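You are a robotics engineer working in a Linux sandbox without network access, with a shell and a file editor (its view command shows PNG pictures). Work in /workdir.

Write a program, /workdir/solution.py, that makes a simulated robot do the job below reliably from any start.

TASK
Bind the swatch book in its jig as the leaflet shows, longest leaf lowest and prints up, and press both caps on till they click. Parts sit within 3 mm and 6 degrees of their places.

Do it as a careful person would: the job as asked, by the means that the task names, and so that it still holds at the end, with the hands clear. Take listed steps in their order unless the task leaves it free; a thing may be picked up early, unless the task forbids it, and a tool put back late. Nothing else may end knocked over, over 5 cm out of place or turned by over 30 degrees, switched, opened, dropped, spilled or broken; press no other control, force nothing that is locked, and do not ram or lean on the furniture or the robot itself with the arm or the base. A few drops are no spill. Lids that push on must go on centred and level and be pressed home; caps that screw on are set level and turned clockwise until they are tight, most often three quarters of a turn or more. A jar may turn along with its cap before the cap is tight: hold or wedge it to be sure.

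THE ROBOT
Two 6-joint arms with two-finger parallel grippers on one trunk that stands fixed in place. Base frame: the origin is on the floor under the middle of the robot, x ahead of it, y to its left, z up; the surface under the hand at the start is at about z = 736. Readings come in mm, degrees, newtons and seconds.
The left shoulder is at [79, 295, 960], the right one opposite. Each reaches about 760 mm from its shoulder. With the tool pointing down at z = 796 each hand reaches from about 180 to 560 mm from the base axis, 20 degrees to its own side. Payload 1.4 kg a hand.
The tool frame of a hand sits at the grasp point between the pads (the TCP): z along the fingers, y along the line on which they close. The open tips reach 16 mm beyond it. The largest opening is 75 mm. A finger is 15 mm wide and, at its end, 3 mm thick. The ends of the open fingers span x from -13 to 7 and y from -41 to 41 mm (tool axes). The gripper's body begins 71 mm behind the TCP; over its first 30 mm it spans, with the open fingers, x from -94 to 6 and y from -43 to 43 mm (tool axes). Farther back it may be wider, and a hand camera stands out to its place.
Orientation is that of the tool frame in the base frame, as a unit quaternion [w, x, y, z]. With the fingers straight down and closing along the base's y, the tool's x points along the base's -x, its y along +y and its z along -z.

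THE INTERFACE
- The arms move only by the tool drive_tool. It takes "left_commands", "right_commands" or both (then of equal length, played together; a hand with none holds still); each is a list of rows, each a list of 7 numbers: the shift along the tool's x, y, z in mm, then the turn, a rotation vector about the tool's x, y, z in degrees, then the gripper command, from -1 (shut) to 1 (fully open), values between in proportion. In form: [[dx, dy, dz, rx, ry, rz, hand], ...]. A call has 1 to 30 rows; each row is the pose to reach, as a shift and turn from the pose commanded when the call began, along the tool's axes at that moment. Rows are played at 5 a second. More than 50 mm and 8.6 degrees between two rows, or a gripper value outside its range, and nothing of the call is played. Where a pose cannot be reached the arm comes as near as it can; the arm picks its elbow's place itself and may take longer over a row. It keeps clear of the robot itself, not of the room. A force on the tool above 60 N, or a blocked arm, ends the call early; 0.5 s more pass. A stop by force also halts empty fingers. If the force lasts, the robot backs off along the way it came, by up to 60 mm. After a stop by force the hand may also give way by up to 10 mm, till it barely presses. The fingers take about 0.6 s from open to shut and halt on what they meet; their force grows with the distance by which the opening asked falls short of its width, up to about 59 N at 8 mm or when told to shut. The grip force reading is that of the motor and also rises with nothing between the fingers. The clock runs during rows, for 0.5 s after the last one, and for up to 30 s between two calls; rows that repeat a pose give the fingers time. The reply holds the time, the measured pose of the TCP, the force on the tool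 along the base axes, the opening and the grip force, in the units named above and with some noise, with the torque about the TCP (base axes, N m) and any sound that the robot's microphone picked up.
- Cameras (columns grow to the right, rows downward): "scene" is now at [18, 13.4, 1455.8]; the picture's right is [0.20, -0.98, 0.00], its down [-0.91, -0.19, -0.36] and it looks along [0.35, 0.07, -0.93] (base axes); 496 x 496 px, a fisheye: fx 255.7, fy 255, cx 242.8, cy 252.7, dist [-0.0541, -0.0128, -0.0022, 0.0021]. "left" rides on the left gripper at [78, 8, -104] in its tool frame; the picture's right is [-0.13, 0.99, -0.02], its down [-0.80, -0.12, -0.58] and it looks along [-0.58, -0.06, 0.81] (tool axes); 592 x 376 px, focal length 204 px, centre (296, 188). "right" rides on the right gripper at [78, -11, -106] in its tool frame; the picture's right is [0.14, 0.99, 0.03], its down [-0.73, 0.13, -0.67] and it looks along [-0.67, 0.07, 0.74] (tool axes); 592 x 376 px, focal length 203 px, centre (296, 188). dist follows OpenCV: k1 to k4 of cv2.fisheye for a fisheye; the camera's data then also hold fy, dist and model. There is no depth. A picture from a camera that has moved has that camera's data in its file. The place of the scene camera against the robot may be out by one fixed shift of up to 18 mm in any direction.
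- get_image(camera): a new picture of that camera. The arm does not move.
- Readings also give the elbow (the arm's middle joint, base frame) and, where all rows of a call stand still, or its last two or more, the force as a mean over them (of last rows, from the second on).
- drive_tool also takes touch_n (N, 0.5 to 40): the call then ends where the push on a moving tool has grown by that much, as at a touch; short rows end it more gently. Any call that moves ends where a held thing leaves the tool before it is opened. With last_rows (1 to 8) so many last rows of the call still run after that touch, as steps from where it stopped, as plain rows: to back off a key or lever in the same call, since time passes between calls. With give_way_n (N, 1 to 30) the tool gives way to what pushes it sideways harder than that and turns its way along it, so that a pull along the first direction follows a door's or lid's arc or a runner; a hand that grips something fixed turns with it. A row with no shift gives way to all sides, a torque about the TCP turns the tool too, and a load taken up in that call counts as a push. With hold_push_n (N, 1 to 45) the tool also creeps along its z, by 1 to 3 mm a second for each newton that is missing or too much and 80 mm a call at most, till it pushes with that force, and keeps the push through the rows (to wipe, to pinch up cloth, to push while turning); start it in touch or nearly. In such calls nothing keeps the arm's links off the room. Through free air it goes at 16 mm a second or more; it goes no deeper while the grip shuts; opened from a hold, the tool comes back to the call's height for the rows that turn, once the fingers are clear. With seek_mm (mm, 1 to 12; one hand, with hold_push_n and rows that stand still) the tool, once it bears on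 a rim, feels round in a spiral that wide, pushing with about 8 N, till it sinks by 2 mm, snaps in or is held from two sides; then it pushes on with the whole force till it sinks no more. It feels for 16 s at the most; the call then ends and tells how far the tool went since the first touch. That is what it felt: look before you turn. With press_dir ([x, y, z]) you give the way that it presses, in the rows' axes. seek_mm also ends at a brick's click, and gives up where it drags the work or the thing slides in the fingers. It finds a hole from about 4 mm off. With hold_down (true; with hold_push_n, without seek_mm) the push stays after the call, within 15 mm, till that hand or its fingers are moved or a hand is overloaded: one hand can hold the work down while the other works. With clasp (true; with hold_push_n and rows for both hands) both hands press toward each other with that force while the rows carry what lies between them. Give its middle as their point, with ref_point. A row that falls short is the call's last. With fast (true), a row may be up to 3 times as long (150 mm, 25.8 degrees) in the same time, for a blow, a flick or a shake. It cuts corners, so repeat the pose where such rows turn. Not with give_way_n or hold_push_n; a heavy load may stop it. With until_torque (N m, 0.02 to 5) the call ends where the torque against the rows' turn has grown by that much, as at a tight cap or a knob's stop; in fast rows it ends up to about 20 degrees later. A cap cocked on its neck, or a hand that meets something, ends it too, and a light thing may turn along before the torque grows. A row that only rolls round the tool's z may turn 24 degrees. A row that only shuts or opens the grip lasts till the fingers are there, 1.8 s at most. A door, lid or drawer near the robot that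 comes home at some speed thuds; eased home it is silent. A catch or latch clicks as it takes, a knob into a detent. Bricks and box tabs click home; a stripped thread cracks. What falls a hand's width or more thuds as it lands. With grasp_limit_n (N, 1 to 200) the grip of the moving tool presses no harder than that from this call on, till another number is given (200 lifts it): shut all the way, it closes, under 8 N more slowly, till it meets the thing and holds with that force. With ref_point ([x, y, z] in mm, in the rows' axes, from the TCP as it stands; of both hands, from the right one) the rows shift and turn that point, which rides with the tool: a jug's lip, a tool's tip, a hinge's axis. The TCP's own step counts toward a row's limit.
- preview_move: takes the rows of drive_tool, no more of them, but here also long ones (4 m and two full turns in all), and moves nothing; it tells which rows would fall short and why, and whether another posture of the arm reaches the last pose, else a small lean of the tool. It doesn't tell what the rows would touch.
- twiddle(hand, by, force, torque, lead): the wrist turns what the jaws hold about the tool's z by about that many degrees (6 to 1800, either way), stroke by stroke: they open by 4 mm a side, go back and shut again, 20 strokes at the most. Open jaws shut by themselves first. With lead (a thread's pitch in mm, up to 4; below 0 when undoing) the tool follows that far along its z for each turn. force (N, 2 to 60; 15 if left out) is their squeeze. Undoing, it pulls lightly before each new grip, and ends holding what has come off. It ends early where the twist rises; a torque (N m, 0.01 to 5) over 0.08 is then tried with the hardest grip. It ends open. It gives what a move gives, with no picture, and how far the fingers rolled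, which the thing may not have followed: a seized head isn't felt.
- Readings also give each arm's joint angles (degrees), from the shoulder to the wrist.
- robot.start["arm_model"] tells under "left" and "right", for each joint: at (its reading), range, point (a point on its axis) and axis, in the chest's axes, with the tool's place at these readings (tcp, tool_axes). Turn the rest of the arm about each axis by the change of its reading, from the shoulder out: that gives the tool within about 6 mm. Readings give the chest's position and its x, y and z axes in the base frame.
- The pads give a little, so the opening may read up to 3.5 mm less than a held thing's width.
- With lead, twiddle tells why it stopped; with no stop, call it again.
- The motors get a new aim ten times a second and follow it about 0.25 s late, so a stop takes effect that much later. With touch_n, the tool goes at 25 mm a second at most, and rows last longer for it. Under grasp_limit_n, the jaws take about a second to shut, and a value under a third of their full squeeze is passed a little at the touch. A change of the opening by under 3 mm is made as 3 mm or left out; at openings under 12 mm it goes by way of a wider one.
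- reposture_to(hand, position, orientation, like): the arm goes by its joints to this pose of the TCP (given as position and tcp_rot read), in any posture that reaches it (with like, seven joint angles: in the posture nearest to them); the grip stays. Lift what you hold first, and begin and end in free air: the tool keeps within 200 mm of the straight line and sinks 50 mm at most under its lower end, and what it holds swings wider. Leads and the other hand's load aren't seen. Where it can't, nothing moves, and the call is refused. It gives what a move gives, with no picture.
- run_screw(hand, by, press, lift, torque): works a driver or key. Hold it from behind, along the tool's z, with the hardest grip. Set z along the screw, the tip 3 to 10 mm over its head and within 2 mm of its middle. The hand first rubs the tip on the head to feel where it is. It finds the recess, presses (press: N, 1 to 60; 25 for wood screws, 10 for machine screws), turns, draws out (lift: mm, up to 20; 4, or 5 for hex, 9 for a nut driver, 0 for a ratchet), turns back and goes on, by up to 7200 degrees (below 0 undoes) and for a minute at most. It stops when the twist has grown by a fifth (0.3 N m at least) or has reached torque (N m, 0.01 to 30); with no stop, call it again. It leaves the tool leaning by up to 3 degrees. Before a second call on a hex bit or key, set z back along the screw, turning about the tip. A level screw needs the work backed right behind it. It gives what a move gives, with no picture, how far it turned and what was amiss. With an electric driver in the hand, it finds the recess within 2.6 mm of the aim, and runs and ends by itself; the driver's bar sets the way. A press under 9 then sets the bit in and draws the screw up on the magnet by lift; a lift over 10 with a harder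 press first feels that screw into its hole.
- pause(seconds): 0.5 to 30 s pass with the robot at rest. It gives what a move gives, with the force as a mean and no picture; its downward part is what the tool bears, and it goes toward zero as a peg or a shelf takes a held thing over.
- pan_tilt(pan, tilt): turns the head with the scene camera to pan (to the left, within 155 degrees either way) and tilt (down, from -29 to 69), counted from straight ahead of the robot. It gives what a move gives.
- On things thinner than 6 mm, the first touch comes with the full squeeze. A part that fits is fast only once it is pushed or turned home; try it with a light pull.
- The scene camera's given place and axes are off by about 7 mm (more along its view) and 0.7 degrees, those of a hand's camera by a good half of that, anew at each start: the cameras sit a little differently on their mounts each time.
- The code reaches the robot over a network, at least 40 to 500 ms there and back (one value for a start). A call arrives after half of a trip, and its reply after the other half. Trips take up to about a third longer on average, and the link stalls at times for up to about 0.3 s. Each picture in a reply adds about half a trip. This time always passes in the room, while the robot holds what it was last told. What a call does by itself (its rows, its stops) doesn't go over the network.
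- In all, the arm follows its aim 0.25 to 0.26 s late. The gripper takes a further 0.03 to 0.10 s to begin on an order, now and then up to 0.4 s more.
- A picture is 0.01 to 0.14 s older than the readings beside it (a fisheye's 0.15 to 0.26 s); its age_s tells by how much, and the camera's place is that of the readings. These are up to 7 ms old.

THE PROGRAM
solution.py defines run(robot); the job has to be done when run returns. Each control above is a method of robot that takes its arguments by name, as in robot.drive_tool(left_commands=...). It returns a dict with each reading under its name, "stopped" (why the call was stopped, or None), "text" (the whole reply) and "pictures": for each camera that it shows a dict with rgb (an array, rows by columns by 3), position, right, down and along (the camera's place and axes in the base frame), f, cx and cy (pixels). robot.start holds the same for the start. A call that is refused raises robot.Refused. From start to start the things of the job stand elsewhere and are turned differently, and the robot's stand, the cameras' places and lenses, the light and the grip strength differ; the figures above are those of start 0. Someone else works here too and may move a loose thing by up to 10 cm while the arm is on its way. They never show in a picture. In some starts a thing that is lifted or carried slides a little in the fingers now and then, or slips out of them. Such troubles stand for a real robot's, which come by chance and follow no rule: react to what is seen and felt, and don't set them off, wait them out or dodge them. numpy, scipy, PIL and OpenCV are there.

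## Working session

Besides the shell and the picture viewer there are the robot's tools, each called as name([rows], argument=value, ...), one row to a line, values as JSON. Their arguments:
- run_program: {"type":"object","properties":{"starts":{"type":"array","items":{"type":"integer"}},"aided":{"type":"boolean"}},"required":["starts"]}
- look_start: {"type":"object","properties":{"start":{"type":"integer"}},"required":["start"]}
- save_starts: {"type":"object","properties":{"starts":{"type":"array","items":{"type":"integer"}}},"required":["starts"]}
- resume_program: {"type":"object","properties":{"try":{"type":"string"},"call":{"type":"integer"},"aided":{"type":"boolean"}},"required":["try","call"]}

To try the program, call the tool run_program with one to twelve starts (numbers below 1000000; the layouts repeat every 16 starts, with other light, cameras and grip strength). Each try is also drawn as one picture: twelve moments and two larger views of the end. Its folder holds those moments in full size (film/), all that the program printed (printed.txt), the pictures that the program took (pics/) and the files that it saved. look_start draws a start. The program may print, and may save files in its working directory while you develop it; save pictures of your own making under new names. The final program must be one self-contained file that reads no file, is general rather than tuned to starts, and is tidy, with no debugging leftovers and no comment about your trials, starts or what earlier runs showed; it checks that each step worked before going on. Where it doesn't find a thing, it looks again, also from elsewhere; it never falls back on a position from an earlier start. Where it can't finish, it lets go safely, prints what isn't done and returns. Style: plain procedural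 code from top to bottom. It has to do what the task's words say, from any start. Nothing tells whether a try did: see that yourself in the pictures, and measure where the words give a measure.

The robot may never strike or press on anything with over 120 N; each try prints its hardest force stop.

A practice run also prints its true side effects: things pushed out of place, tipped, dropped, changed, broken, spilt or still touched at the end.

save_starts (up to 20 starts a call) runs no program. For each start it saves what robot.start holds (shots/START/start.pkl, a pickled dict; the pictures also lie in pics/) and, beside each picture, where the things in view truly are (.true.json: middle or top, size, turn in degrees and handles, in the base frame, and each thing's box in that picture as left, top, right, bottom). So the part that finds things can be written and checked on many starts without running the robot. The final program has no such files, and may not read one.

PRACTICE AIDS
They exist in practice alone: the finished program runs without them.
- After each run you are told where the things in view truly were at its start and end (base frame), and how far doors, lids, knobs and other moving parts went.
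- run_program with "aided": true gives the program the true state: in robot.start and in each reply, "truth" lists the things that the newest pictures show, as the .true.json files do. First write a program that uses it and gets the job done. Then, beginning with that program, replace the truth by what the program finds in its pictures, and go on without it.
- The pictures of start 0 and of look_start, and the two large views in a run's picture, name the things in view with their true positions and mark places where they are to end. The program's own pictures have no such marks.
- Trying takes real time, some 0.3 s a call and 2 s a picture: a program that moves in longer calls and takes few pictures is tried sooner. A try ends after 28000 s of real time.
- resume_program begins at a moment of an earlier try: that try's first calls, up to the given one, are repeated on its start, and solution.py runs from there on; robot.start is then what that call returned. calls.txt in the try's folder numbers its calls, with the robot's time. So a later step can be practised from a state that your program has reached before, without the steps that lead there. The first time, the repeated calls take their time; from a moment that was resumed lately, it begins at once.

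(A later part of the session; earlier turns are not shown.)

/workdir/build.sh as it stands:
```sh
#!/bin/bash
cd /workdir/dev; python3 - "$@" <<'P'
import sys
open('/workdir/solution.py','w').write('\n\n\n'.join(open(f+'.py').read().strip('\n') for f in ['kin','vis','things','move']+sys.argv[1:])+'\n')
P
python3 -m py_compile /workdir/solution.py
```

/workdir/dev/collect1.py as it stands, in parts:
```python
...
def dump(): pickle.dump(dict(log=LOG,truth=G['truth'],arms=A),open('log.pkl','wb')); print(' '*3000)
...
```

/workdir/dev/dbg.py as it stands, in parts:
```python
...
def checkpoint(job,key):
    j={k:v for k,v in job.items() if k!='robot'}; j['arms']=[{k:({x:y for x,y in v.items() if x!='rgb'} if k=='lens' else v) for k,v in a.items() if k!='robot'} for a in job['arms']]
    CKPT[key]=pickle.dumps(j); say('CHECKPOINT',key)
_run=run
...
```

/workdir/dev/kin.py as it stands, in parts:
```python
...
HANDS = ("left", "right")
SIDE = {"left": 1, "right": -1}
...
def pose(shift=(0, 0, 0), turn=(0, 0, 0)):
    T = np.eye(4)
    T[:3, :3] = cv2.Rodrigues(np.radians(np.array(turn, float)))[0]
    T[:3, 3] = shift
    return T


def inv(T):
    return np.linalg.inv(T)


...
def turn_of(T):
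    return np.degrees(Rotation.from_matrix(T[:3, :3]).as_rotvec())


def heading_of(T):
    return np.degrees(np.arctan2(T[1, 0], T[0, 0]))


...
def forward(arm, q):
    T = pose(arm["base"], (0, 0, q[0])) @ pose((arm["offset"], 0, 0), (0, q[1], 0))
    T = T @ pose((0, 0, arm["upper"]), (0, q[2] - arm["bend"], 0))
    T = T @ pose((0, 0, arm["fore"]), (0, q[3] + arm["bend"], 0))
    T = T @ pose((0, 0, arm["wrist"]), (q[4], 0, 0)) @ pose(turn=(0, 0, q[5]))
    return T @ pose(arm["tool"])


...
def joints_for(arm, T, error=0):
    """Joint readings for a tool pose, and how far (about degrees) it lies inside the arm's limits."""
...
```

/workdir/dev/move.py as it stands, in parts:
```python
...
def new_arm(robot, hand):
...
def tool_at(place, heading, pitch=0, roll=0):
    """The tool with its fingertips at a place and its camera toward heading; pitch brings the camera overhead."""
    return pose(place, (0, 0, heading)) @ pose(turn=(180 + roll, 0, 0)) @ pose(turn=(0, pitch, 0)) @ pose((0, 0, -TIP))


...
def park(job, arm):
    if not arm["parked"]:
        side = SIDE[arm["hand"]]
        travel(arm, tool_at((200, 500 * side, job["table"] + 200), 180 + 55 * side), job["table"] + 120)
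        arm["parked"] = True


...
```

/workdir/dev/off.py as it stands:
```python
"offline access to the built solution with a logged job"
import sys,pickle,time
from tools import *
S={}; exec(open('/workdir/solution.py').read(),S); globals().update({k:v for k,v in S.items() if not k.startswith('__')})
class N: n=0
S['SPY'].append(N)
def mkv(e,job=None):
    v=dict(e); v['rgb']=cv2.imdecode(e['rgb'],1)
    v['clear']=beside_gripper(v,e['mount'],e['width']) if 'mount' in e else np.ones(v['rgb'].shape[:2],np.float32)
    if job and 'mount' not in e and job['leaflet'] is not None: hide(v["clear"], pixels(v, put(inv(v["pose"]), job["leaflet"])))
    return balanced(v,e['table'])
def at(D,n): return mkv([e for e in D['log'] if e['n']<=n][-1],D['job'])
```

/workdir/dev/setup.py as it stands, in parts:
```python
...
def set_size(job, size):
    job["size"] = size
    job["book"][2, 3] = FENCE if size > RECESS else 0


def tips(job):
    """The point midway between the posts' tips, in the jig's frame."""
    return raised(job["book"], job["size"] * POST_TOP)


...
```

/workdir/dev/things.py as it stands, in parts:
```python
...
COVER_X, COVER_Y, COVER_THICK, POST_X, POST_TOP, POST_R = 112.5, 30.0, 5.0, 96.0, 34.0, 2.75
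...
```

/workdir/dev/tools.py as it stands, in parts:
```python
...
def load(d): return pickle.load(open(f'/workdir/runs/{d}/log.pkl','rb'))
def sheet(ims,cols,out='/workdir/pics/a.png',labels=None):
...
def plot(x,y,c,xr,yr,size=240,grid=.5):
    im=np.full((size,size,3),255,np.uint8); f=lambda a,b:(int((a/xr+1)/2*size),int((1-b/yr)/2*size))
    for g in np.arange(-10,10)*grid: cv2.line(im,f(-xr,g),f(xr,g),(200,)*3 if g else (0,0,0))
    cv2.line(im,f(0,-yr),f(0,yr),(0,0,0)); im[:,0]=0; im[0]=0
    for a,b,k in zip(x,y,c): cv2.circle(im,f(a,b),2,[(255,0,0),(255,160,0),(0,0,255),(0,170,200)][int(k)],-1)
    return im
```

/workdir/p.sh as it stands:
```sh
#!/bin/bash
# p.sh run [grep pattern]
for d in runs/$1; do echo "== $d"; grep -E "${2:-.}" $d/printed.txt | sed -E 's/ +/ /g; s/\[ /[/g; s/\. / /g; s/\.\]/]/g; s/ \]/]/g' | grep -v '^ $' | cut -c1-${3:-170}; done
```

run_program(starts=[11], aided=true)

```text
start 11: the program ran to its end; ended at 350 s after 208 calls; force stops 0; side effects: none; picture: runs/024_start11/film.png
truly, at the start (base frame, mm): floral swatch leaf middle [490.0, 263.0, 771.0], turned -67.0 degrees; striped swatch leaf middle [450.0, -300.0, 771.0], turned 111.0 degrees; spotted swatch leaf middle [572.0, 298.0, 771.0], turned -67.0 degrees; zigzag swatch leaf middle [394.0, 239.0, 771.0], turned -80.0 degrees; title cover middle [539.0, -267.0, 771.0], turned -56.0 degrees; post cap middle [351.0, 10.0, 756.0], turned -2.0 degrees; post cap middle [754.0, -247.0, 756.0], turned 69.0 degrees; short leaf rest middle [494.0, -284.0, 759.0], turned -69.0 degrees; long leaf rest middle [490.0, 263.0, 759.0], turned -67.0 degrees
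truly, at the end (base frame, mm): floral swatch leaf middle [490.0, 263.0, 771.0], turned -67.0 degrees; striped swatch leaf middle [450.0, -300.0, 771.0], turned 111.0 degrees; spotted swatch leaf middle [572.0, 298.0, 771.0], turned -67.0 degrees; zigzag swatch leaf middle [394.0, 239.0, 771.0], turned -80.0 degrees; title cover middle [539.0, -267.0, 771.0], turned -56.0 degrees; post cap middle [351.0, 10.0, 756.0], turned -2.0 degrees; post cap middle [754.0, -247.0, 756.0], turned 69.0 degrees; short leaf rest middle [494.0, -284.0, 759.0], turned -69.0 degrees; long leaf rest middle [490.0, 263.0, 759.0], turned -67.0 degrees
```

```bash
cd /workdir/dev && python3 - <<'P'
from tools import *
O=load('024_start11'); ims=[];lab=[]
for e in 34,50:
  for j in 3,2,1:
    if e==50 and j==1: continue
    for c in 0,.6,1.1,1.6:
        R=[o for o in O if o[0]==e and o[1]==c]; k=np.array([o[2] for o in R]); d=np.array([o[5]-o[3] for o in R])
        prev=np.r_[0,np.sign(k[:-1])]
        ims.append(plot(k,d[:,j],(prev>0)*2,3.2,2.2,200)); lab.append(f'e{e} c{c} j{j+1}')
sheet(ims,4,labels=lab)
P
```

```text
(no output)
```

View /workdir/pics/a.png

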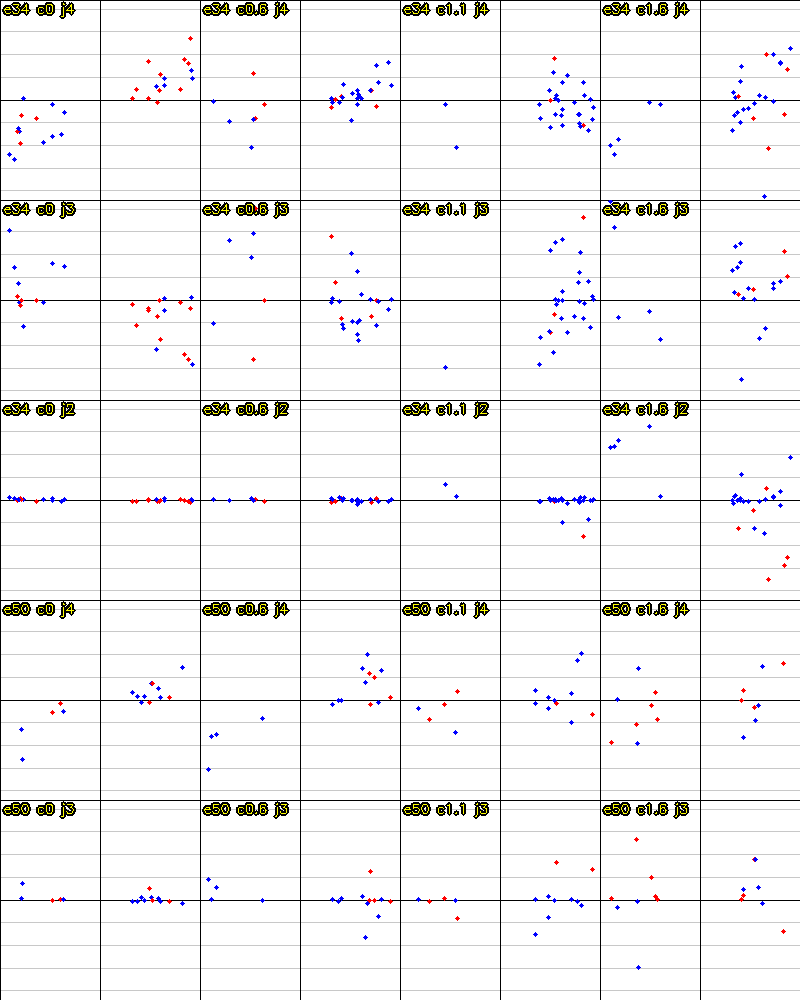

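```bash
cd /workdir; ./build.sh setup hand leaves caps job dbg; ls shots | tr '\n' ' '; ls shots/3 shots/3/pics; python3 - <<'P'
import json
d=json.load(open('/workdir/shots/3/pics/000_scene.true.json'))
for t in (d if isinstance(d,list) else d['things']): print(t)
P
cd dev; python3 - <<'P'
from tools import *
import os
for r in sorted(glob.glob('/workdir/runs/02[123]*/log.pkl')):
    D=pickle.load(open(r,'rb')); T=D.get('taps',[])
    print(r.split('/')[-2],D['job']['jig'][:3,3],len(T),[(a['hand'][0],a['error'].round(1)) for a in D['job']['arms']])
A=[t for r in sorted(glob.glob('/workdir/runs/02[23]*/log.pkl')) for t in pickle.load(open(r,'rb'))['taps']]
for lo,hi in (25,35),(35,40),(40,45),(45,50),(50,60),(60,80),(80,160):
    R=[t for t in A if lo<t[2][2]<=hi and t[3][3]]
    if R: print(lo,hi,len(R),'j3 rms',np.std([(t[6]-t[2])[2] for t in R]).round(2),'j4 err',np.std([(t[6]-t[2]-t[3])[3] for t in R]).round(2),'kick',np.mean([abs(t[4][3]) for t in R]).round(2))
P
```

```text
0 1 10 1000 1005 11 12 13 14 15 16 18 2 27 3 31 32 34 4 43 5 500002 6 7 8 9 shots/3:
pics
start.pkl

shots/3/pics:
000_left.json
000_left.png
000_left.true.json
000_right.json
000_right.png
000_right.true.json
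000_scene.json
000_scene.png
000_scene.true.json
{'name': 'floral swatch leaf', 'centre': [348.0, 452.0, 769.0], 'size': [204.0, 51.0, 4.0], 'yaw': -90.0, 'tilt': 0, 'foot_top_z': [767.0, 771.0], 'box': [150, 171, 209, 208]}
{'name': 'striped swatch leaf', 'centre': [431.0, -168.0, 766.0], 'size': [171.0, 51.0, 4.0], 'yaw': 96.0, 'tilt': 0, 'foot_top_z': [765.0, 768.0], 'box': [338, 236, 387, 271]}
{'name': 'spotted swatch leaf', 'centre': [441.0, 451.0, 769.0], 'size': [138.0, 51.0, 4.0], 'yaw': -90.0, 'tilt': 0, 'foot_top_z': [767.0, 771.0], 'box': [175, 157, 215, 183]}
{'name': 'zigzag swatch leaf', 'centre': [255.0, 456.0, 769.0], 'size': [104.0, 51.0, 4.0], 'yaw': -112.0, 'tilt': 0, 'foot_top_z': [767.0, 771.0], 'box': [150, 195, 176, 226]}
{'name': 'title cover', 'centre': [507.0, -180.0, 766.0], 'size': [71.0, 51.0, 4.0], 'yaw': 77.0, 'tilt': 0, 'foot_top_z': [765.0, 768.0], 'box': [361, 222, 383, 247]}
{'name': 'post cap', 'centre': [336.0, -68.0, 752.0], 'size': [15.0, 15.0, 13.0], 'yaw': -131.0, 'tilt': 0, 'foot_top_z': [746.0, 759.0]}
{'name': 'post cap', 'centre': [501.0, -87.0, 752.0], 'size': [15.0, 15.0, 13.0], 'yaw': 106.0, 'tilt': 0, 'foot_top_z': [746.0, 759.0]}
{'name': 'long leaf rest', 'centre': [348.0, 452.0, 756.0], 'size': [84.0, 281.0, 21.0], 'yaw': -90.0, 'tilt': 0, 'foot_top_z': [746.0, 767.0], 'box': [152, 158, 212, 232]}
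{'name': 'back cover', 'centre': [415.0, 135.0, 768.0], 'size': [213.0, 57.0, 32.0], 'yaw': -83.0, 'tilt': 0, 'foot_top_z': [752.0, 784.0], 'box': [240, 197, 310, 234]}
{'name': 'short leaf rest', 'centre': [466.0, -172.0, 755.0], 'size': [86.0, 171.0, 19.0], 'yaw': -103.0, 'tilt': 0, 'foot_top_z': [746.0, 765.0], 'box': [343, 220, 384, 274]}
021_start1 [473.17  82.66 759.38] 0 [('l', array([ 0.7, -0.2, -0.3, -1.3,  1.5,  0.1])), ('r', array([-0.2, -0.6,  0.3, -1.5, -0.9, -0.2]))]
021_start4 [489.23  -3.5  758.19] 0 [('l', array([-0. ,  0. , -0.9,  0.9, -1.4,  0.9])), ('r', array([ 1. , -0.5, -0.1, -0.6,  1.1, -1.5]))]
022_start0 [370.92  71.66 743.56] 24 [('l', array([ 0.2, -0. ,  0.6,  1.3, -0.3, -1.9])), ('r', array([ 0.2,  0.2,  0.6,  2.3,  1.6, -0.7]))]
022_start13 [533.53   0.42 755.98] 102 [('l', array([-0.9, -0.2, -0.4, -1.1, -2.8, -3.3])), ('r', array([ 0.4,  0.3, -1. , -0.2,  1.6, -1.8]))]
022_start15 [ 539.71 -123.07  746.18] 0 [('l', array([-0.4, -0.8,  0.5, -0.9, -0.3,  3.1])), ('r', array([-0.7,  0.6, -0.8,  2.3,  0.7,  1.9]))]
022_start2 [368.4  124.4  751.84] 5 [('l', array([ 1.3,  0.1, -1.5,  3.4,  0.5, -0.6])), ('r', array([ 0.6, -0.8,  0.9, -0.6, -0.4,  2.1]))]
023_start11 [482.21   3.59 755.27] 364 [('l', array([-2.2, -0.9,  1.1, -2.7, -2.4,  1.5])), ('r', array([-0.4,  0.7, -0.4,  2.4,  1.8, -1. ]))]
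023_start15 [ 540.44 -124.42  746.63] 102 [('l', array([-0.6, -0.7,  0.7, -1.5, -0.6,  3.1])), ('r', array([-0.9,  0.8, -1.3,  2.7,  0.7,  1.8]))]
023_start2 [368.36 124.39 751.72] 111 [('l', array([ 1.3,  0.2, -1.6,  3.5,  0.5, -0.6])), ('r', array([ 0.6, -0.9,  0.9, -0.7, -0.4,  2.2]))]
023_start3 [411.81 135.41 754.14] 86 [('l', array([-0.1, -0. ,  0.2,  0.5, -1.3,  0.3])), ('r', array([ 0. ,  0.2,  0.3,  0.3, -0.8, -0.4]))]
023_start6 [449.93  62.   740.73] 51 [('l', array([-0.4, -0.4,  0.9, -1.4,  0.3, -1.1])), ('r', array([ 0.1,  0.8, -0.2,  1.4,  2.1, -3.2]))]
023_start7 [433.32 -63.98 743.26] 129 [('l', array([-0.2,  0.2, -0.4,  0.3, -0.5,  4.6])), ('r', array([ 0. , -0.7,  0.8, -0.5,  1.2,  6.5]))]
25 35 79 j3 rms 1.09 j4 err 0.62 kick 3.11
35 40 208 j3 rms 0.69 j4 err 0.56 kick 2.84
40 45 59 j3 rms 0.38 j4 err 0.34 kick 2.14
45 50 67 j3 rms 0.2 j4 err 0.31 kick 2.31
50 60 141 j3 rms 0.17 j4 err 0.22 kick 1.82
60 80 81 j3 rms 0.08 j4 err 0.29 kick 2.44
80 160 229 j3 rms 0.11 j4 err 0.64 kick 2.51
```

```bash
cd /workdir/dev; python3 - <<'P'
from tools import *
ims=[];lab=[]
for r in ['022_start0','022_start13','023_start11','023_start15','023_start2','023_start3','023_start6','023_start7']:
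    D=load(r); T=D['taps']
    print(r,[(a['hand'][0],a['trail'][0,3].round(2),a['trail'][1].round(2)) for a in D['job']['arms']])
    for h in 'left','right':
        R=[t for t in T if t[1]==h and t[3][3]]
        ims.append(plot([(t[4]+t[5]-t[2])[3] for t in R],[(t[6]-t[2])[3] for t in R],[0 if t[2][2]<42 else 1 if t[2][2]<50 else 2 if t[2][2]<80 else 3 for t in R],4.5,1.7,240)); lab.append(r[4:]+h)
sheet(ims,4,labels=lab)
P
```

```text
022_start0 [('l', np.float64(-0.67), array([0.45, 1.13, 0.6 , 0.6 , 0.84, 0.84])), ('r', np.float64(-0.7), array([0.35, 1.35, 0.7 , 0.6 , 0.8 , 0.75]))]
022_start13 [('l', np.float64(-0.46), array([ 0.51,  1.4 , -0.02,  0.6 ,  0.79,  0.76])), ('r', np.float64(-0.57), array([0.52, 1.62, 0.31, 0.6 , 0.95, 0.81]))]
023_start11 [('l', np.float64(0.3), array([0.34, 1.15, 0.89, 0.6 , 0.7 , 0.99])), ('r', np.float64(-0.79), array([0.38, 1.26, 0.79, 0.6 , 0.83, 0.76]))]
023_start15 [('l', np.float64(-0.9), array([0.39, 1.53, 0.66, 0.6 , 0.98, 0.57])), ('r', np.float64(-1.02), array([0.55, 1.34, 1.1 , 0.6 , 0.99, 0.86]))]
023_start2 [('l', np.float64(-1.7), array([0.42, 2.35, 1.7 , 0.6 , 0.42, 0.8 ])), ('r', np.float64(-0.74), array([0.37, 1.21, 0.77, 0.6 , 0.88, 0.69]))]
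023_start3 [('l', np.float64(-0.94), array([0.43, 1.2 , 0.9 , 0.6 , 0.74, 0.72])), ('r', np.float64(-0.85), array([0.37, 1.36, 1.  , 0.6 , 0.91, 0.65]))]
023_start6 [('l', np.float64(-0.73), array([0.48, 1.3 , 0.76, 0.6 , 0.99, 0.83])), ('r', np.float64(-0.65), array([0.45, 1.32, 0.64, 0.6 , 0.82, 0.81]))]
023_start7 [('l', np.float64(-0.44), array([ 0.37,  1.56, -0.13,  0.6 ,  0.8 ,  0.76])), ('r', np.float64(-0.61), array([0.36, 1.54, 0.5 , 0.6 , 0.82, 0.53]))]
```

View /workdir/pics/a.png

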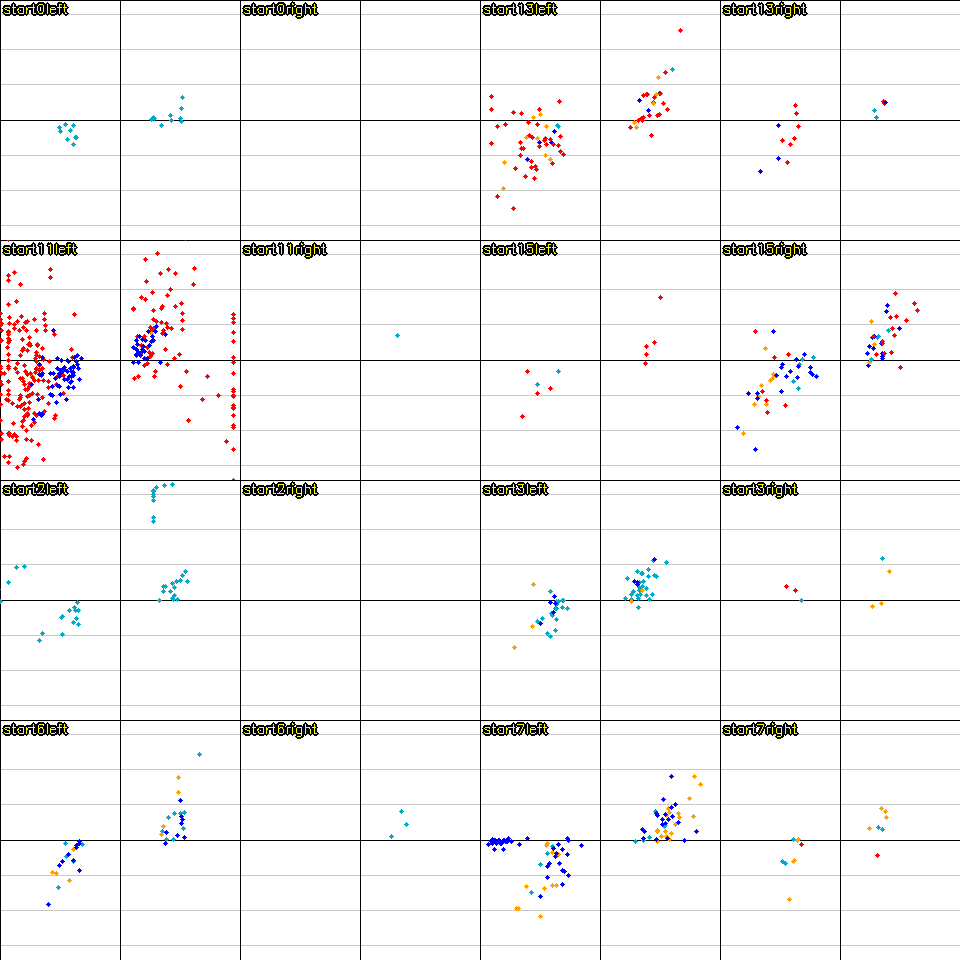

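```bash
cd /workdir/dev && python3 - <<'P'
from tools import *
O=load('024_start11')
for o in O[:30]+O[60:75]: print(o[1],'k %5.2f'%o[2],'q-rest before',(o[3]-o[4])[1:4],'after',(o[5]-o[4])[1:4],'j4 %.2f'%o[5][3])
P
sed -n 1,12p ../runs/024_start11/calls.txt | cut -c1-200; cat exp4.py
```

```text
0 k  2.90 q-rest before [0.23 0.   0.05] after [ 0.18 -0.19  1.4 ] j4 81.62
0 k -2.90 q-rest before [ 0.18 -0.19  0.05] after [ 0.23  1.34 -1.15] j4 80.42
0 k  1.85 q-rest before [0.23 1.34 0.05] after [ 0.19  0.98 -0.  ] j4 80.37
0 k -1.82 q-rest before [0.19 0.98 0.05] after [ 0.21  0.93 -0.89] j4 79.43
0 k  1.06 q-rest before [0.21 0.93 0.05] after [0.16 0.82 0.08] j4 79.45
0 k  2.08 q-rest before [0.16 0.82 0.05] after [0.21 0.86 0.37] j4 79.77
0 k -2.58 q-rest before [0.21 0.86 0.05] after [ 0.22  0.81 -0.64] j4 79.09
0 k  1.91 q-rest before [0.22 0.81 0.05] after [0.18 0.79 0.26] j4 79.29
0 k  1.81 q-rest before [0.18 0.79 0.05] after [ 0.2  -0.3   0.34] j4 79.58
0 k -1.52 q-rest before [ 0.2  -0.3   0.05] after [ 0.19  1.69 -0.75] j4 78.79
0 k  1.56 q-rest before [0.19 1.69 0.05] after [0.19 1.51 0.07] j4 78.81
0 k  2.96 q-rest before [0.19 1.51 0.05] after [0.17 0.08 0.52] j4 79.28
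0 k -2.45 q-rest before [0.17 0.08 0.05] after [ 0.17 -0.49  0.08] j4 79.32
0 k  1.55 q-rest before [ 0.17 -0.49  0.05] after [ 0.19 -0.73  0.89] j4 80.15
0 k  2.94 q-rest before [ 0.19 -0.73  0.05] after [ 0.2  -0.68  0.71] j4 80.81
0 k -1.23 q-rest before [ 0.2  -0.68  0.05] after [ 0.17  1.83 -0.71] j4 80.05
0 k -2.55 q-rest before [0.17 1.83 0.05] after [ 0.21  1.71 -0.91] j4 79.09
0 k  2.83 q-rest before [0.21 1.71 0.05] after [0.17 0.39 0.86] j4 79.90
0 k  2.06 q-rest before [0.17 0.39 0.05] after [0.17 0.17 0.52] j4 80.37
0 k -1.12 q-rest before [0.17 0.17 0.05] after [ 0.19  0.9  -0.22] j4 80.10
0 k  2.71 q-rest before [0.19 0.9  0.05] after [ 0.18 -0.31  0.94] j4 80.99
0 k -1.52 q-rest before [ 0.18 -0.31  0.05] after [ 0.21  0.5  -0.05] j4 80.89
0 k -2.02 q-rest before [0.21 0.5  0.05] after [ 0.19  0.49 -0.35] j4 80.48
0 k -2.51 q-rest before [0.19 0.49 0.05] after [ 0.21  0.47 -0.28] j4 80.15
0 k -2.64 q-rest before [0.21 0.47 0.05] after [ 0.19  0.54 -0.64] j4 79.46
0 k  2.57 q-rest before [0.19 0.54 0.05] after [0.2  0.5  0.28] j4 79.69
0 k -2.60 q-rest before [0.2  0.5  0.05] after [ 0.21  0.85 -0.58] j4 79.06
0 k  1.16 q-rest before [0.21 0.85 0.05] after [0.17 0.28 0.28] j4 79.29
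0 k -2.72 q-rest before [0.17 0.28 0.05] after [ 0.21  1.   -1.25] j4 77.98
0 k  1.94 q-rest before [0.21 1.   0.05] after [0.19 0.14 0.62] j4 78.55
1.1 k  2.68 q-rest before [0.23 0.   0.05] after [-0.58  1.82 -0.52] j4 79.33
1.1 k -1.73 q-rest before [-0.58  1.82  0.05] after [-0.24  0.34 -0.06] j4 79.22
1.1 k  1.74 q-rest before [-0.24  0.34  0.05] after [-0.26  0.03  0.96] j4 80.13
1.1 k -1.41 q-rest before [-0.26  0.03  0.05] after [-0.19  1.95 -1.  ] j4 79.08
1.1 k  1.63 q-rest before [-0.19  1.95  0.05] after [-0.18  1.23  0.04] j4 79.07
1.1 k  2.15 q-rest before [-0.18  1.23  0.05] after [-0.25  0.53  0.6 ] j4 79.62
1.1 k  2.55 q-rest before [-0.25  0.53  0.05] after [-0.31  1.13 -0.28] j4 79.29
1.1 k  2.52 q-rest before [-0.31  1.13  0.05] after [-0.31  1.51 -0.28] j4 78.96
1.1 k  2.84 q-rest before [-0.31  1.51  0.05] after [-0.74  1.91 -0.62] j4 78.29
1.1 k  2.00 q-rest before [-0.74  1.91  0.05] after [-1.24  3.24 -0.51] j4 77.73
1.1 k  1.98 q-rest before [-1.24  3.24  0.05] after [-1.21  2.83 -0.3 ] j4 77.39
1.1 k  1.27 q-rest before [-1.21  2.83  0.05] after [-1.26  1.41 -0.04] j4 77.30
1.1 k  2.57 q-rest before [-1.26  1.41  0.05] after [-1.21  2.45 -0.53] j4 76.72
1.1 k  2.54 q-rest before [-1.21  2.45  0.05] after [-1.24  2.42 -0.47] j4 76.20
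1.1 k  1.30 q-rest before [-1.24  2.42  0.05] after [-1.27  1.6  -0.35] j4 75.79
1 5.1 s drive_tool
2 7.2 s drive_tool
3 9.4 s drive_tool
4 11.1 s drive_tool
5 12.7 s drive_tool
6 14.2 s drive_tool
7 15.8 s drive_tool
8 17.4 s drive_tool
9 18.9 s drive_tool
10 20.5 s drive_tool
11 22.1 s drive_tool
12 23.6 s drive_tool
def run(robot):
    job = {"robot": robot, "arms": [new_arm(robot, hand) for hand in HANDS], "table": 740.0, "head_error": np.eye(4), "leaflet": None}
    JOB[:]=[job]; arm=job['arms'][0]; rng=np.random.default_rng(0); R=[]; job['R']=R
    T=tool_at((450,130,830),95,10); go(job,arm,T); mid=TRAIL.mean(0); half=(TRAIL[1]-TRAIL[0])/2
    q=arm['joints']
    for k in range(6):
        r=play(arm,[q+mid],1); print(r['left_position'],r['left_joint angles'],r['left_tcp_rot'],r['left_elbow'],arm['joints'])
    for k in range(3):
        r=robot.get_image(camera='left'); p=r['pictures']['left']; print(p['position'],p['along'],[k for k in r])
    for k in range(3):
        r=robot.pause(seconds=.5); print(r['left_position'],r['left_joint angles'],r['left_elbow'],r['chest position'])
    for js in([1,0],[2,4],[3,5]):
        e=np.zeros(6); e[js]=1; o=[]
        for k in np.arange(1.4,4.5,.2):
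            for sg in(1,-1):
                q=arm['joints']; r0=r; r=play(arm,[q+mid,q+mid+sg*e*half*k,q+mid],0); d=np.subtract(r['left_joint angles'],r0['left_joint angles'])[[0,1,3,4,5,6]]*[-1,1,1,1,-1,-1]; o.append(d*sg); R.append({k:v for k,v in r.items() if k.startswith(('left','chest'))})
        o=np.array(o)
        for j in js:
            for i in (0,1): print('j',j+1,*np.round(o[i::2,j]*10).astype(int))
        print('others',abs(o).max(0))
```

```bash
cd /workdir/dev && cat > lay.py <<'P'
"layouts from the saved truth"
from off import *
import json,copy
SZ=[1.078,.949,1.011,.949,1.022,.994,.991,.934,.963,1.004,1.0,1.057,1.004,.987,1.06,1.071]
def things(n):
    out={}
    for f in glob.glob(f'/workdir/shots/{n}/pics/*.true.json'):
        d=json.load(open(f))
        for t in (d if isinstance(d,list) else d['things']): out[t['name'].replace(' swatch','') if t['name']!='post cap' else ('cap',*t['centre'][:2])]=t
    for r in glob.glob(f'/workdir/runs/00[78]_start{n}/log.pkl')[:1]:
        for k,t in pickle.load(open(r,'rb'))['truth'].items():
            k=t['name'].replace(' swatch','') if t['name']!='post cap' else ('cap',*t['centre'][:2]); out.setdefault(k,t)
    return out
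try: TH=pickle.load(open('/workdir/dev/layouts.pkl','rb'))
except OSError: TH=[things(n) for n in range(16)]; pickle.dump(TH,open('/workdir/dev/layouts.pkl','wb'))
def mkjob(n,cam=None):
    class R: start=pickle.load(open(f'/workdir/shots/{n if cam is None else cam}/start.pkl','rb'))
    c=TH[n]['back cover']; s=SZ[n]; table=TH[n]['long leaf rest']['foot_top_z'][0]
    job=dict(robot=R,arms=[new_arm(R,h) for h in HANDS],table=table,size=s,tried=[],leaves=0,bare=[0,1],widths=[])
    job['book']=pose((POST_X*s,0,0)) if n!=15 else pose((112,14,0),(0,0,2.4)); set_size(job,s)
    job['jig']=pose((*c['centre'][:2],table+6+job['book'][2,3]),(0,0,c['yaw']%180))@pose((POST_X*s,0,0))@inv(job['book']); return job
P
python3 - <<'P'
from lay import *
for n in range(16):
    job=mkjob(n); print(n,(job['jig']@tips(job))[:3,3].round(),round(heading_of(job['jig'])),end=' ')
    for arm in job['arms']:
        for back,pitch in ((40,10),(20,0)) if arm['hand']=='left' else ((40,10),(40,20),(40,30)):
            o=[]
            for tilt in 0,4,8,-4:
                q,room=joints_for(arm,job['jig']@tips(job)@pose((0,0,5),(-tilt,0,0))@tool_at((-back,0,-4.6),0,pitch)); o.append('%d%s'%(q[2],'*'*(abs(q[3])>85)+'r'*(abs(q[5])>115)))
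            print(' %s%d/%d:'%(arm['hand'][0],back,pitch),*o,end='')
    print()
P
```

```text
0 [386. 176. 783.] 87 Traceback (most recent call last):
  File "<stdin>", line 8, in <module>
TypeError: can't multiply sequence by non-int of type 'numpy.bool'
```

```bash
cd /workdir/dev && python3 - <<'P'
from lay import *
for n in range(16):
    job=mkjob(n); print(n,len(TH[n]),(job['jig']@tips(job))[:2,3].round(),round(heading_of(job['jig'])),end=' ')
    for arm in job['arms']:
        for back,pitch in ((40,10),(20,0)) if arm['hand']=='left' else ((40,10),(40,20)):
            o=[]
            for tilt in 0,4,8:
                q,room=joints_for(arm,job['jig']@tips(job)@pose((0,0,5),(-tilt,0,0))@tool_at((-back,0,-4.6),0,pitch)); o.append('%d%s'%(q[2],'*'*int(abs(q[3])>85)+'r'*int(abs(q[5])>115)))
            print(' %s%d/%d:'%(arm['hand'][0],back,pitch),*o,end='')
    print()
P
```

```text
0 12 [386. 176.] 87  l40/10: 94 99 103 l20/0: 104 109 113 r40/10: 68r 73r 77r r40/20: 83r 86r 90r
1 13 [457. 175.] 95  l40/10: 65 71 77 l20/0: 79 85 91 r40/10: 13r 34r 47r r40/20: 46r 55r 62r
2 10 [359. 219.] 97  l40/10: 104 108 112 l20/0: 115 119 123 r40/10: 52r 59r 65r r40/20: 69r 74r 79r
3 13 [404. 225.] 97  l40/10: 92 97 101 l20/0: 103 107 112 r40/10: 13r 33r 45r r40/20: 48r 56r 63r
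4 13 [490.  91.] 89  l40/10: 13* 15* 39 l20/0: 46 56 64 r40/10: 52r 60r 67r r40/20: 65r 72r 78r
5 13 [382. 147.] 95  l40/10: 85 89 93 l20/0: 99 103 107 r40/10: 74r 79r 84r r40/20: 85r 90r 94r
6 13 [444. 161.] 95  l40/10: 67 73 79 l20/0: 83 88 93 r40/10: 42r 52r 61r r40/20: 59r 66r 72r
7 13 [428.  25.] 93  l40/10: 13* 13* 27 l20/0: 51 59 65 r40/10: 89r 94r 99r r40/20: 96 100 105
8 16 [468.  31.] 92  l40/10: 13* 13* 13 l20/0: 26 42 52 r40/10: 75r 81r 87r r40/20: 82 88 93
9 12 [394. 126.] 95  l40/10: 76 80 85 l20/0: 92 96 101 r40/10: 77r 82r 87r r40/20: 87r 91r 96r
10 13 [396.  70.] 84  l40/10: 64 70 76 l20/0: 81 87 92 r40/10: 95r 99r 103r r40/20: 105r 109r 112r
11 13 [498. 100.] 82  l40/10: 13* 38 50 l20/0: 49 59 67 r40/10: 51r 59r 66r r40/20: 68r 73r 78r
12 13 [489. 138.] 86  l40/10: 47 56 64 l20/0: 64 71 78 r40/10: 35r 47r 55r r40/20: 57r 64r 70r
13 13 [533.  98.] 87  l40/10: 13* 13* 13 l20/0: 13* 30 46 r40/10: 13r 32r 46r r40/20: 43r 53r 61r
14 12 [480.  91.] 87  l40/10: 13* 38 49 l20/0: 53 62 70 r40/10: 59r 67r 73r r40/20: 72r 78r 83r
15 12 [535.  -6.] 85  l40/10: 13* 13* 13 l20/0: 13 13 13 r40/10: 55 64 72 r40/20: 65 72 78
```

```bash
cd /workdir && for r in 021_start4 022_start13 023_start7 023_start11; do ./p.sh $r 'take left|entered|CHECK' 75 | head -34 | sed 's/entered/e/; s/CHECKPOINT/C/' | cut -d']' -f1 | tr '\n' '|'; echo; done
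```

```text
== runs/021_start4|#29 C floral leaf|#39 take left [-40 0 11 180 0 0|#86 e [3.9 6.1 -19.9 1.8 3.2 0|#91 C striped leaf|#130 take left [-40 0 11 180 0 0|#152 e [3.5 4.8 -12.9 0.7 -0.4 -0.1|#157 C spotted leaf|#173 take left [-60.9 1.1 9 176 0 0|#197 take left [-40 0 11 180 0 0|#236 e [1.5 1.5 -7.4 1.6 -1 -0.2|#241 C zigzag leaf|#251 take left [-40 0 11 180 0 0|#275 e [-0.1 0.7 -4.7 0.8 2.2 0.1|#280 C title cover|#315 take left [-40 0 11 180 0 0|#354 e [2 1.7 -10.7 0.2 -0.2 0.2|#373 C 0|#505 e [-0 -0.9 -3.2 0.1 0.4 0.1|#507 e [0.4 0 -8.4 0.3 -0.4 0.1|#520 C 1|#602 e [-0.2 0 -5 -0.1 -0.2 0|
== runs/022_start13|#29 C floral leaf|#39 take left [-30 0 11.2 180 0 0|#74 e [-0.1 2.4 -7.1 -0.6 -2.7 -0.4|#86 C striped leaf|#131 take left [-30 0 11.1 180 0 0|#160 e [-0.5 0.7 -4.3 -1.1 -1.8 -0.5|#166 C spotted leaf|#180 take left [-54.7 2.1 6.8 -1.5 -164.6 11.5|#223 take left [-30 0 11.1 180 0 0|#248 e [-0.4 0.7 -4.7 0.2 -0.8 -0.7|#254 C zigzag leaf|#264 take left [-30 0 11.1 180 0 0|#303 e [0 1 -6 -1 -0.3 -0.1|#309 C title cover|#352 take left [-30 0 11.1 180 0 0|#372 e [0.1 0.7 -3.4 -0.9 0.7 0.3|#374 e [0.1 0.9 -5 -1 0.6 0.1|#394 C 0|#470 e [-0.2 0.2 -5.5 0.4 -0 0.1|#479 C 1|#574 e [-0.4 -1 -3.1 -0.3 0.4 -0|#576 e [-0.2 0.1 -8.2 -0 0.4 -0|
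== runs/023_start7|#28 C floral leaf|#38 take left [-21.4 0 11.4 179.8 0 7.9|#83 e [0.6 0.8 -4.1 -0.4 0.7 0|#90 C striped leaf|#129 take left [-30 0 11.4 180 0 0|#154 e [-1.1 -0.4 -2.5 -0.1 -6.3 0.6|#156 e [-1.3 -0.6 -5 -0.5 -6.1 0.6|#191 C spotted leaf|#201 take left [-21.4 0 11.3 179.8 0 7.9|#245 e [-0.2 1.1 -4.7 0.8 -0.2 0.1|#251 C zigzag leaf|#261 take left [-30 0 11.4 180 0 0|#291 e [-1.7 -1.5 -0.6 -2.2 -3.4 -1.3|#293 e [-1.9 -1.3 -1.3 -3 -4.8 -0.9|#307 e [-0.5 -0.6 -2.6 0.4 -2 -0.2|#309 e [-0.4 -0.6 -2.9 0.4 -2 -0.2|#323 e [-1.7 -0.9 -0.2 -0.5 -1.5 -0.6|#342 e [2.6 0.4 0.3 -1.5 -2 -0.5|#356 e [0.1 0.9 -5 -0.1 -2.9 -0.6|#366 C title cover|#420 e [-0 -0.3 -6.6 0.1 -0.7 0.1|#443 C 0|#471 e [-0 -0.4 -2.4 -0.7 -0.6 0.2|#473 e [0.3 0.3 -5.8 -0.4 -0.7 0.2|#482 C 1|#521 e [0.1 -0.2 -4.7 -0.6 -0.2 0|
== runs/023_start11|#29 C floral leaf|#39 take left [-41.4 0 10.9 179.8 0 7.9|#111 e [1.7 2.3 -7.9 -1.7 -1.6 0.1|#117 C striped leaf|#157 take left [-40 0 10.9 180 0 0|#192 e [1.7 3.9 -12.2 0.5 -0.9 -0.1|#202 C spotted leaf|#212 take left [-20 0 10.9 180 0 0|#295 take left [-20 0 10.9 180 0 0|#408 e [10.6 23.5 0.6 5.6 -6.7 -0|#429 e [0.4 1.3 -6.9 0.3 -5 -0.8|#453 take left [-50 0 10.9 180 0 0|#515 e [-0.6 0.1 -1 1.2 -4.7 -0.6|#517 e [-0.6 -0.1 -1.1 2.4 -5.3 -0.8|#546 e [-0.2 0.7 0.8 0 -2.4 -0.2|#578 e [-1.3 -1.3 2.5 -4.3 -7.9 1.6|#587 e [2 -0.5 0.1 -0.6 -1.3 0|#612 e [-0.3 1.2 -0 -0.5 -1.9 0.1|#639 e [0.1 -0.9 0.3 0 -1.5 -0.1|#660 e [-1.4 0.7 -0.2 -0.4 -1.9 -0|#682 e [1.9 0.1 0.3 -0.1 -1.6 -0|#700 take left [-20 0 10.9 180 0 0|
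```

```bash
cd /workdir && ./p.sh 023_start2 . 330 | grep -A14 'CHECKPOINT zigzag'; grep -h REPLY runs/02[123]*/printed.txt | sed -E 's/^#[0-9]+ //; s/[0-9.]+/N/g' | cut -c1-230 | sort | uniq -c | sort -rn | head -20; cd dev; python3 - <<'P'
from tools import *
D=load('023_start2')
print([ (t[0],t[2].round().tolist()) for t in D['taps'][-70::12]])
P
```

```text
#224 CHECKPOINT zigzag leaf
#227 scene zigzag leaf [(0.95, array([222., 371])), (0.8, array([203., 490])), (0.63, array([221., 346])), (0.53, array([282., 404])), (0.49, array([143., 389]))]
#229 found zigzag leaf 0.897 [180.1 491.5 758.4 -13.4 -19.5 104]
#231 spots 233
#233 REPLY ["left hand out of reach, approached as far as the arm can: row 15 (row 15: the arm would meet the robot's body; short by 11.0 mm and 3.0 degrees)"]
#234 take left [-38.6 -0 11 -0 -175 -0] 0.898 [176.6 494.4 758 -13.1 -20.5 103.9]
#240 REPLY ["left hand out of reach, approached as far as the arm can: row 1 (row 1: the arm would meet the robot's body; short by 5.0 mm and 1.0 degrees)"]
#247 hover [-17.1 -23.2 -34.2 3.8 -5.3 2.2] taps 9
#258 hover [-4.9 -25.2 -54.7 3 -4 2.1] taps 9
#269 hover [-4.5 -26.3 -55.6 3.9 -3.7 2] taps 9
#280 hover [-4.9 -25.4 -55.8 3.5 -4 2] taps 9
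#281 REPLY ["left hand out of reach, approached as far as the arm can: row 4 (row 4: the arm would meet the robot's body; short by 21.0 mm and 5.0 degrees)"]
#282 high 62.7 [-3.6 -26 -57.2 2.9 -3.4 1.5] 1.57 0.5
#295 hover [-56.7 -69.1 -76 12.1 -19.2 8.1] taps 9
#306 hover [-29.7 -78.1 -129.8 15.5 -22 11.2] taps 9
     14 REPLY ['taken']
     12 REPLY ['heard: snap']
      4 REPLY ["left hand out of reach, approached as far as the arm can: row N (row N: the arm would meet the robot's body; short by N mm and N degrees)"]
      3 REPLY ['stopped in row N (left hand): the held thing left the tool; the commanded pose is now the measured one']
      2 REPLY ['heard: pop']
      1 REPLY ['left hand out of reach, approached as far as the arm can: row N (row N: joint N at its end (N is at the shoulder); short by N mm and N degrees)']
[(249, [74.0, -6.0, 154.0, 17.0, 20.0, -29.0]), (262, [74.0, -6.0, 154.0, 17.0, 20.0, -30.0]), (275, [74.0, -6.0, 154.0, 18.0, 20.0, -29.0]), (292, [74.0, -31.0, 153.0, 15.0, 22.0, -29.0]), (305, [74.0, -31.0, 153.0, 25.0, 21.0, -29.0]), (319, [75.0, -31.0, 153.0, 29.0, 21.0, -29.0])]
```

```bash
cd /workdir && grep -B3 -A1 -E 'at its end|pop' runs/02[123]*/printed.txt | cut -c6-210; cat > dev/exp6.py <<'P'
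import pickle
def run(robot):
    rng=np.random.default_rng(1); out=[]
    print(robot.start['arm_model']['left']['range'])
    for hand,count in ('left',500),('right',200):
        arm=new_arm(robot,hand); side=SIDE[hand]
        other=new_arm(robot,'right') if hand=='left' else left
        park(dict(table=745),other); left=arm
        n=0
        while n<count:
            r,b=rng.uniform(130,330),np.radians(rng.uniform(-75,80))*side
            T=tool_at(np.r_[arm['base'][:2]+r*np.array([np.cos(b),np.sin(b)]),rng.uniform(735,900)],rng.uniform(0,360),rng.uniform(-35,35),rng.uniform(-25,25))
            q,room=joints_for(arm,T)
            if abs(q[3:5]).max()>88 or abs(q[5])>118: continue
            n+=1; D=inv(forward(arm,arm['aim']))@T
            reply=robot.preview_move(**{hand+'_commands':[np.r_[D[:3,3],turn_of(D),1].tolist()]})
            out.append((hand,T,q,room,reply['text'],arm['mount'],arm['base']))
    pickle.dump(out,open('log.pkl','wb')); print(' '*3000)
P
./build.sh exp6
```

```text
023_start2/printed.txt-#333 SETBACK not where it was expected
023_start2/printed.txt-zigzag leaf: not where it was expected
023_start2/printed.txt-#336 found zigzag leaf 0.197 [240.5 541.2 758.7   0.2  -0.  104. ]
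023_start2/printed.txt:#337 REPLY ['left hand out of reach, approached as far as the arm can: row 4 (row 4: joint 4 at its end (1 is at the shoulder); short by 24.0 mm and 7.0 degrees)']
023_start2/printed.txt-#338 found zigzag leaf 0 [243.8 558.1 757.7  -0.   -0.   92. ]

023_start3/printed.txt-#448  press 40 [0.3, -0.2, 33.3] [ -1.7   0.1 -15.4  -0.   -2.   -0. ] [-3.4 -0.2 22.7]
023_start3/printed.txt-#449 REPLY ['heard: snap']
023_start3/printed.txt-#450  press 47 [0.3, 0.0, 38.6] [ -2.    0.1 -15.6   0.   -2.5  -0.1] [-3.4 -0.3 22.6]
023_start3/printed.txt:#451 REPLY ['heard: pop']
023_start3/printed.txt-#453 CHECKPOINT 1

023_start3/printed.txt-#500  press 32 [2.7, -0.8, 26.5] [ -1.8   0.3 -14.2   0.5  -0.7  -0.1] [-3.2 -0.3 22.8]
023_start3/printed.txt-#501 REPLY ['heard: snap']
023_start3/printed.txt-#502  press 40 [0.6, 0.2, 33.1] [ -2.1   0.5 -15.2   0.5  -2.1  -0.1] [-3.3 -0.5 22.3]
023_start3/printed.txt:#503 REPLY ['heard: pop']
023_start3/printed.txt-#509 inspect
```

run_program(starts=[2], aided=true)

```text
start 2: the program ran to its end; ended at 248 s after 702 calls; force stops 0; side effects: none; picture: runs/025_start2/film.png
truly, at the start (base frame, mm): floral swatch leaf middle [289.0, 464.0, 757.0], turned -73.0 degrees; striped swatch leaf middle [372.0, -198.0, 759.0], turned 75.0 degrees; spotted swatch leaf middle [375.0, 490.0, 754.0], turned -72.0 degrees; zigzag swatch leaf middle [202.0, 438.0, 750.0], turned -75.0 degrees; title cover middle [465.0, -223.0, 759.0], turned 68.0 degrees; post cap middle [443.0, 72.0, 744.0], turned -15.0 degrees; post cap middle [281.0, 13.0, 744.0], turned 123.0 degrees; long leaf rest middle [346.0, 455.0, 746.0], turned -108.0 degrees; short leaf rest middle [417.0, -210.0, 747.0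], turned -105.0 degrees; back cover middle [371.0, 123.0, 760.0], turned -83.0 degrees
truly, at the end (base frame, mm): floral swatch leaf middle [289.0, 464.0, 757.0], turned -73.0 degrees; striped swatch leaf middle [372.0, -198.0, 759.0], turned 75.0 degrees; spotted swatch leaf middle [375.0, 490.0, 754.0], turned -72.0 degrees; zigzag swatch leaf middle [202.0, 438.0, 750.0], turned -75.0 degrees; title cover middle [465.0, -223.0, 759.0], turned 68.0 degrees; post cap middle [443.0, 72.0, 744.0], turned -15.0 degrees; post cap middle [281.0, 13.0, 744.0], turned 123.0 degrees; long leaf rest middle [346.0, 455.0, 746.0], turned -108.0 degrees; short leaf rest middle [417.0, -210.0, 747.0], turned -105.0 degrees
```

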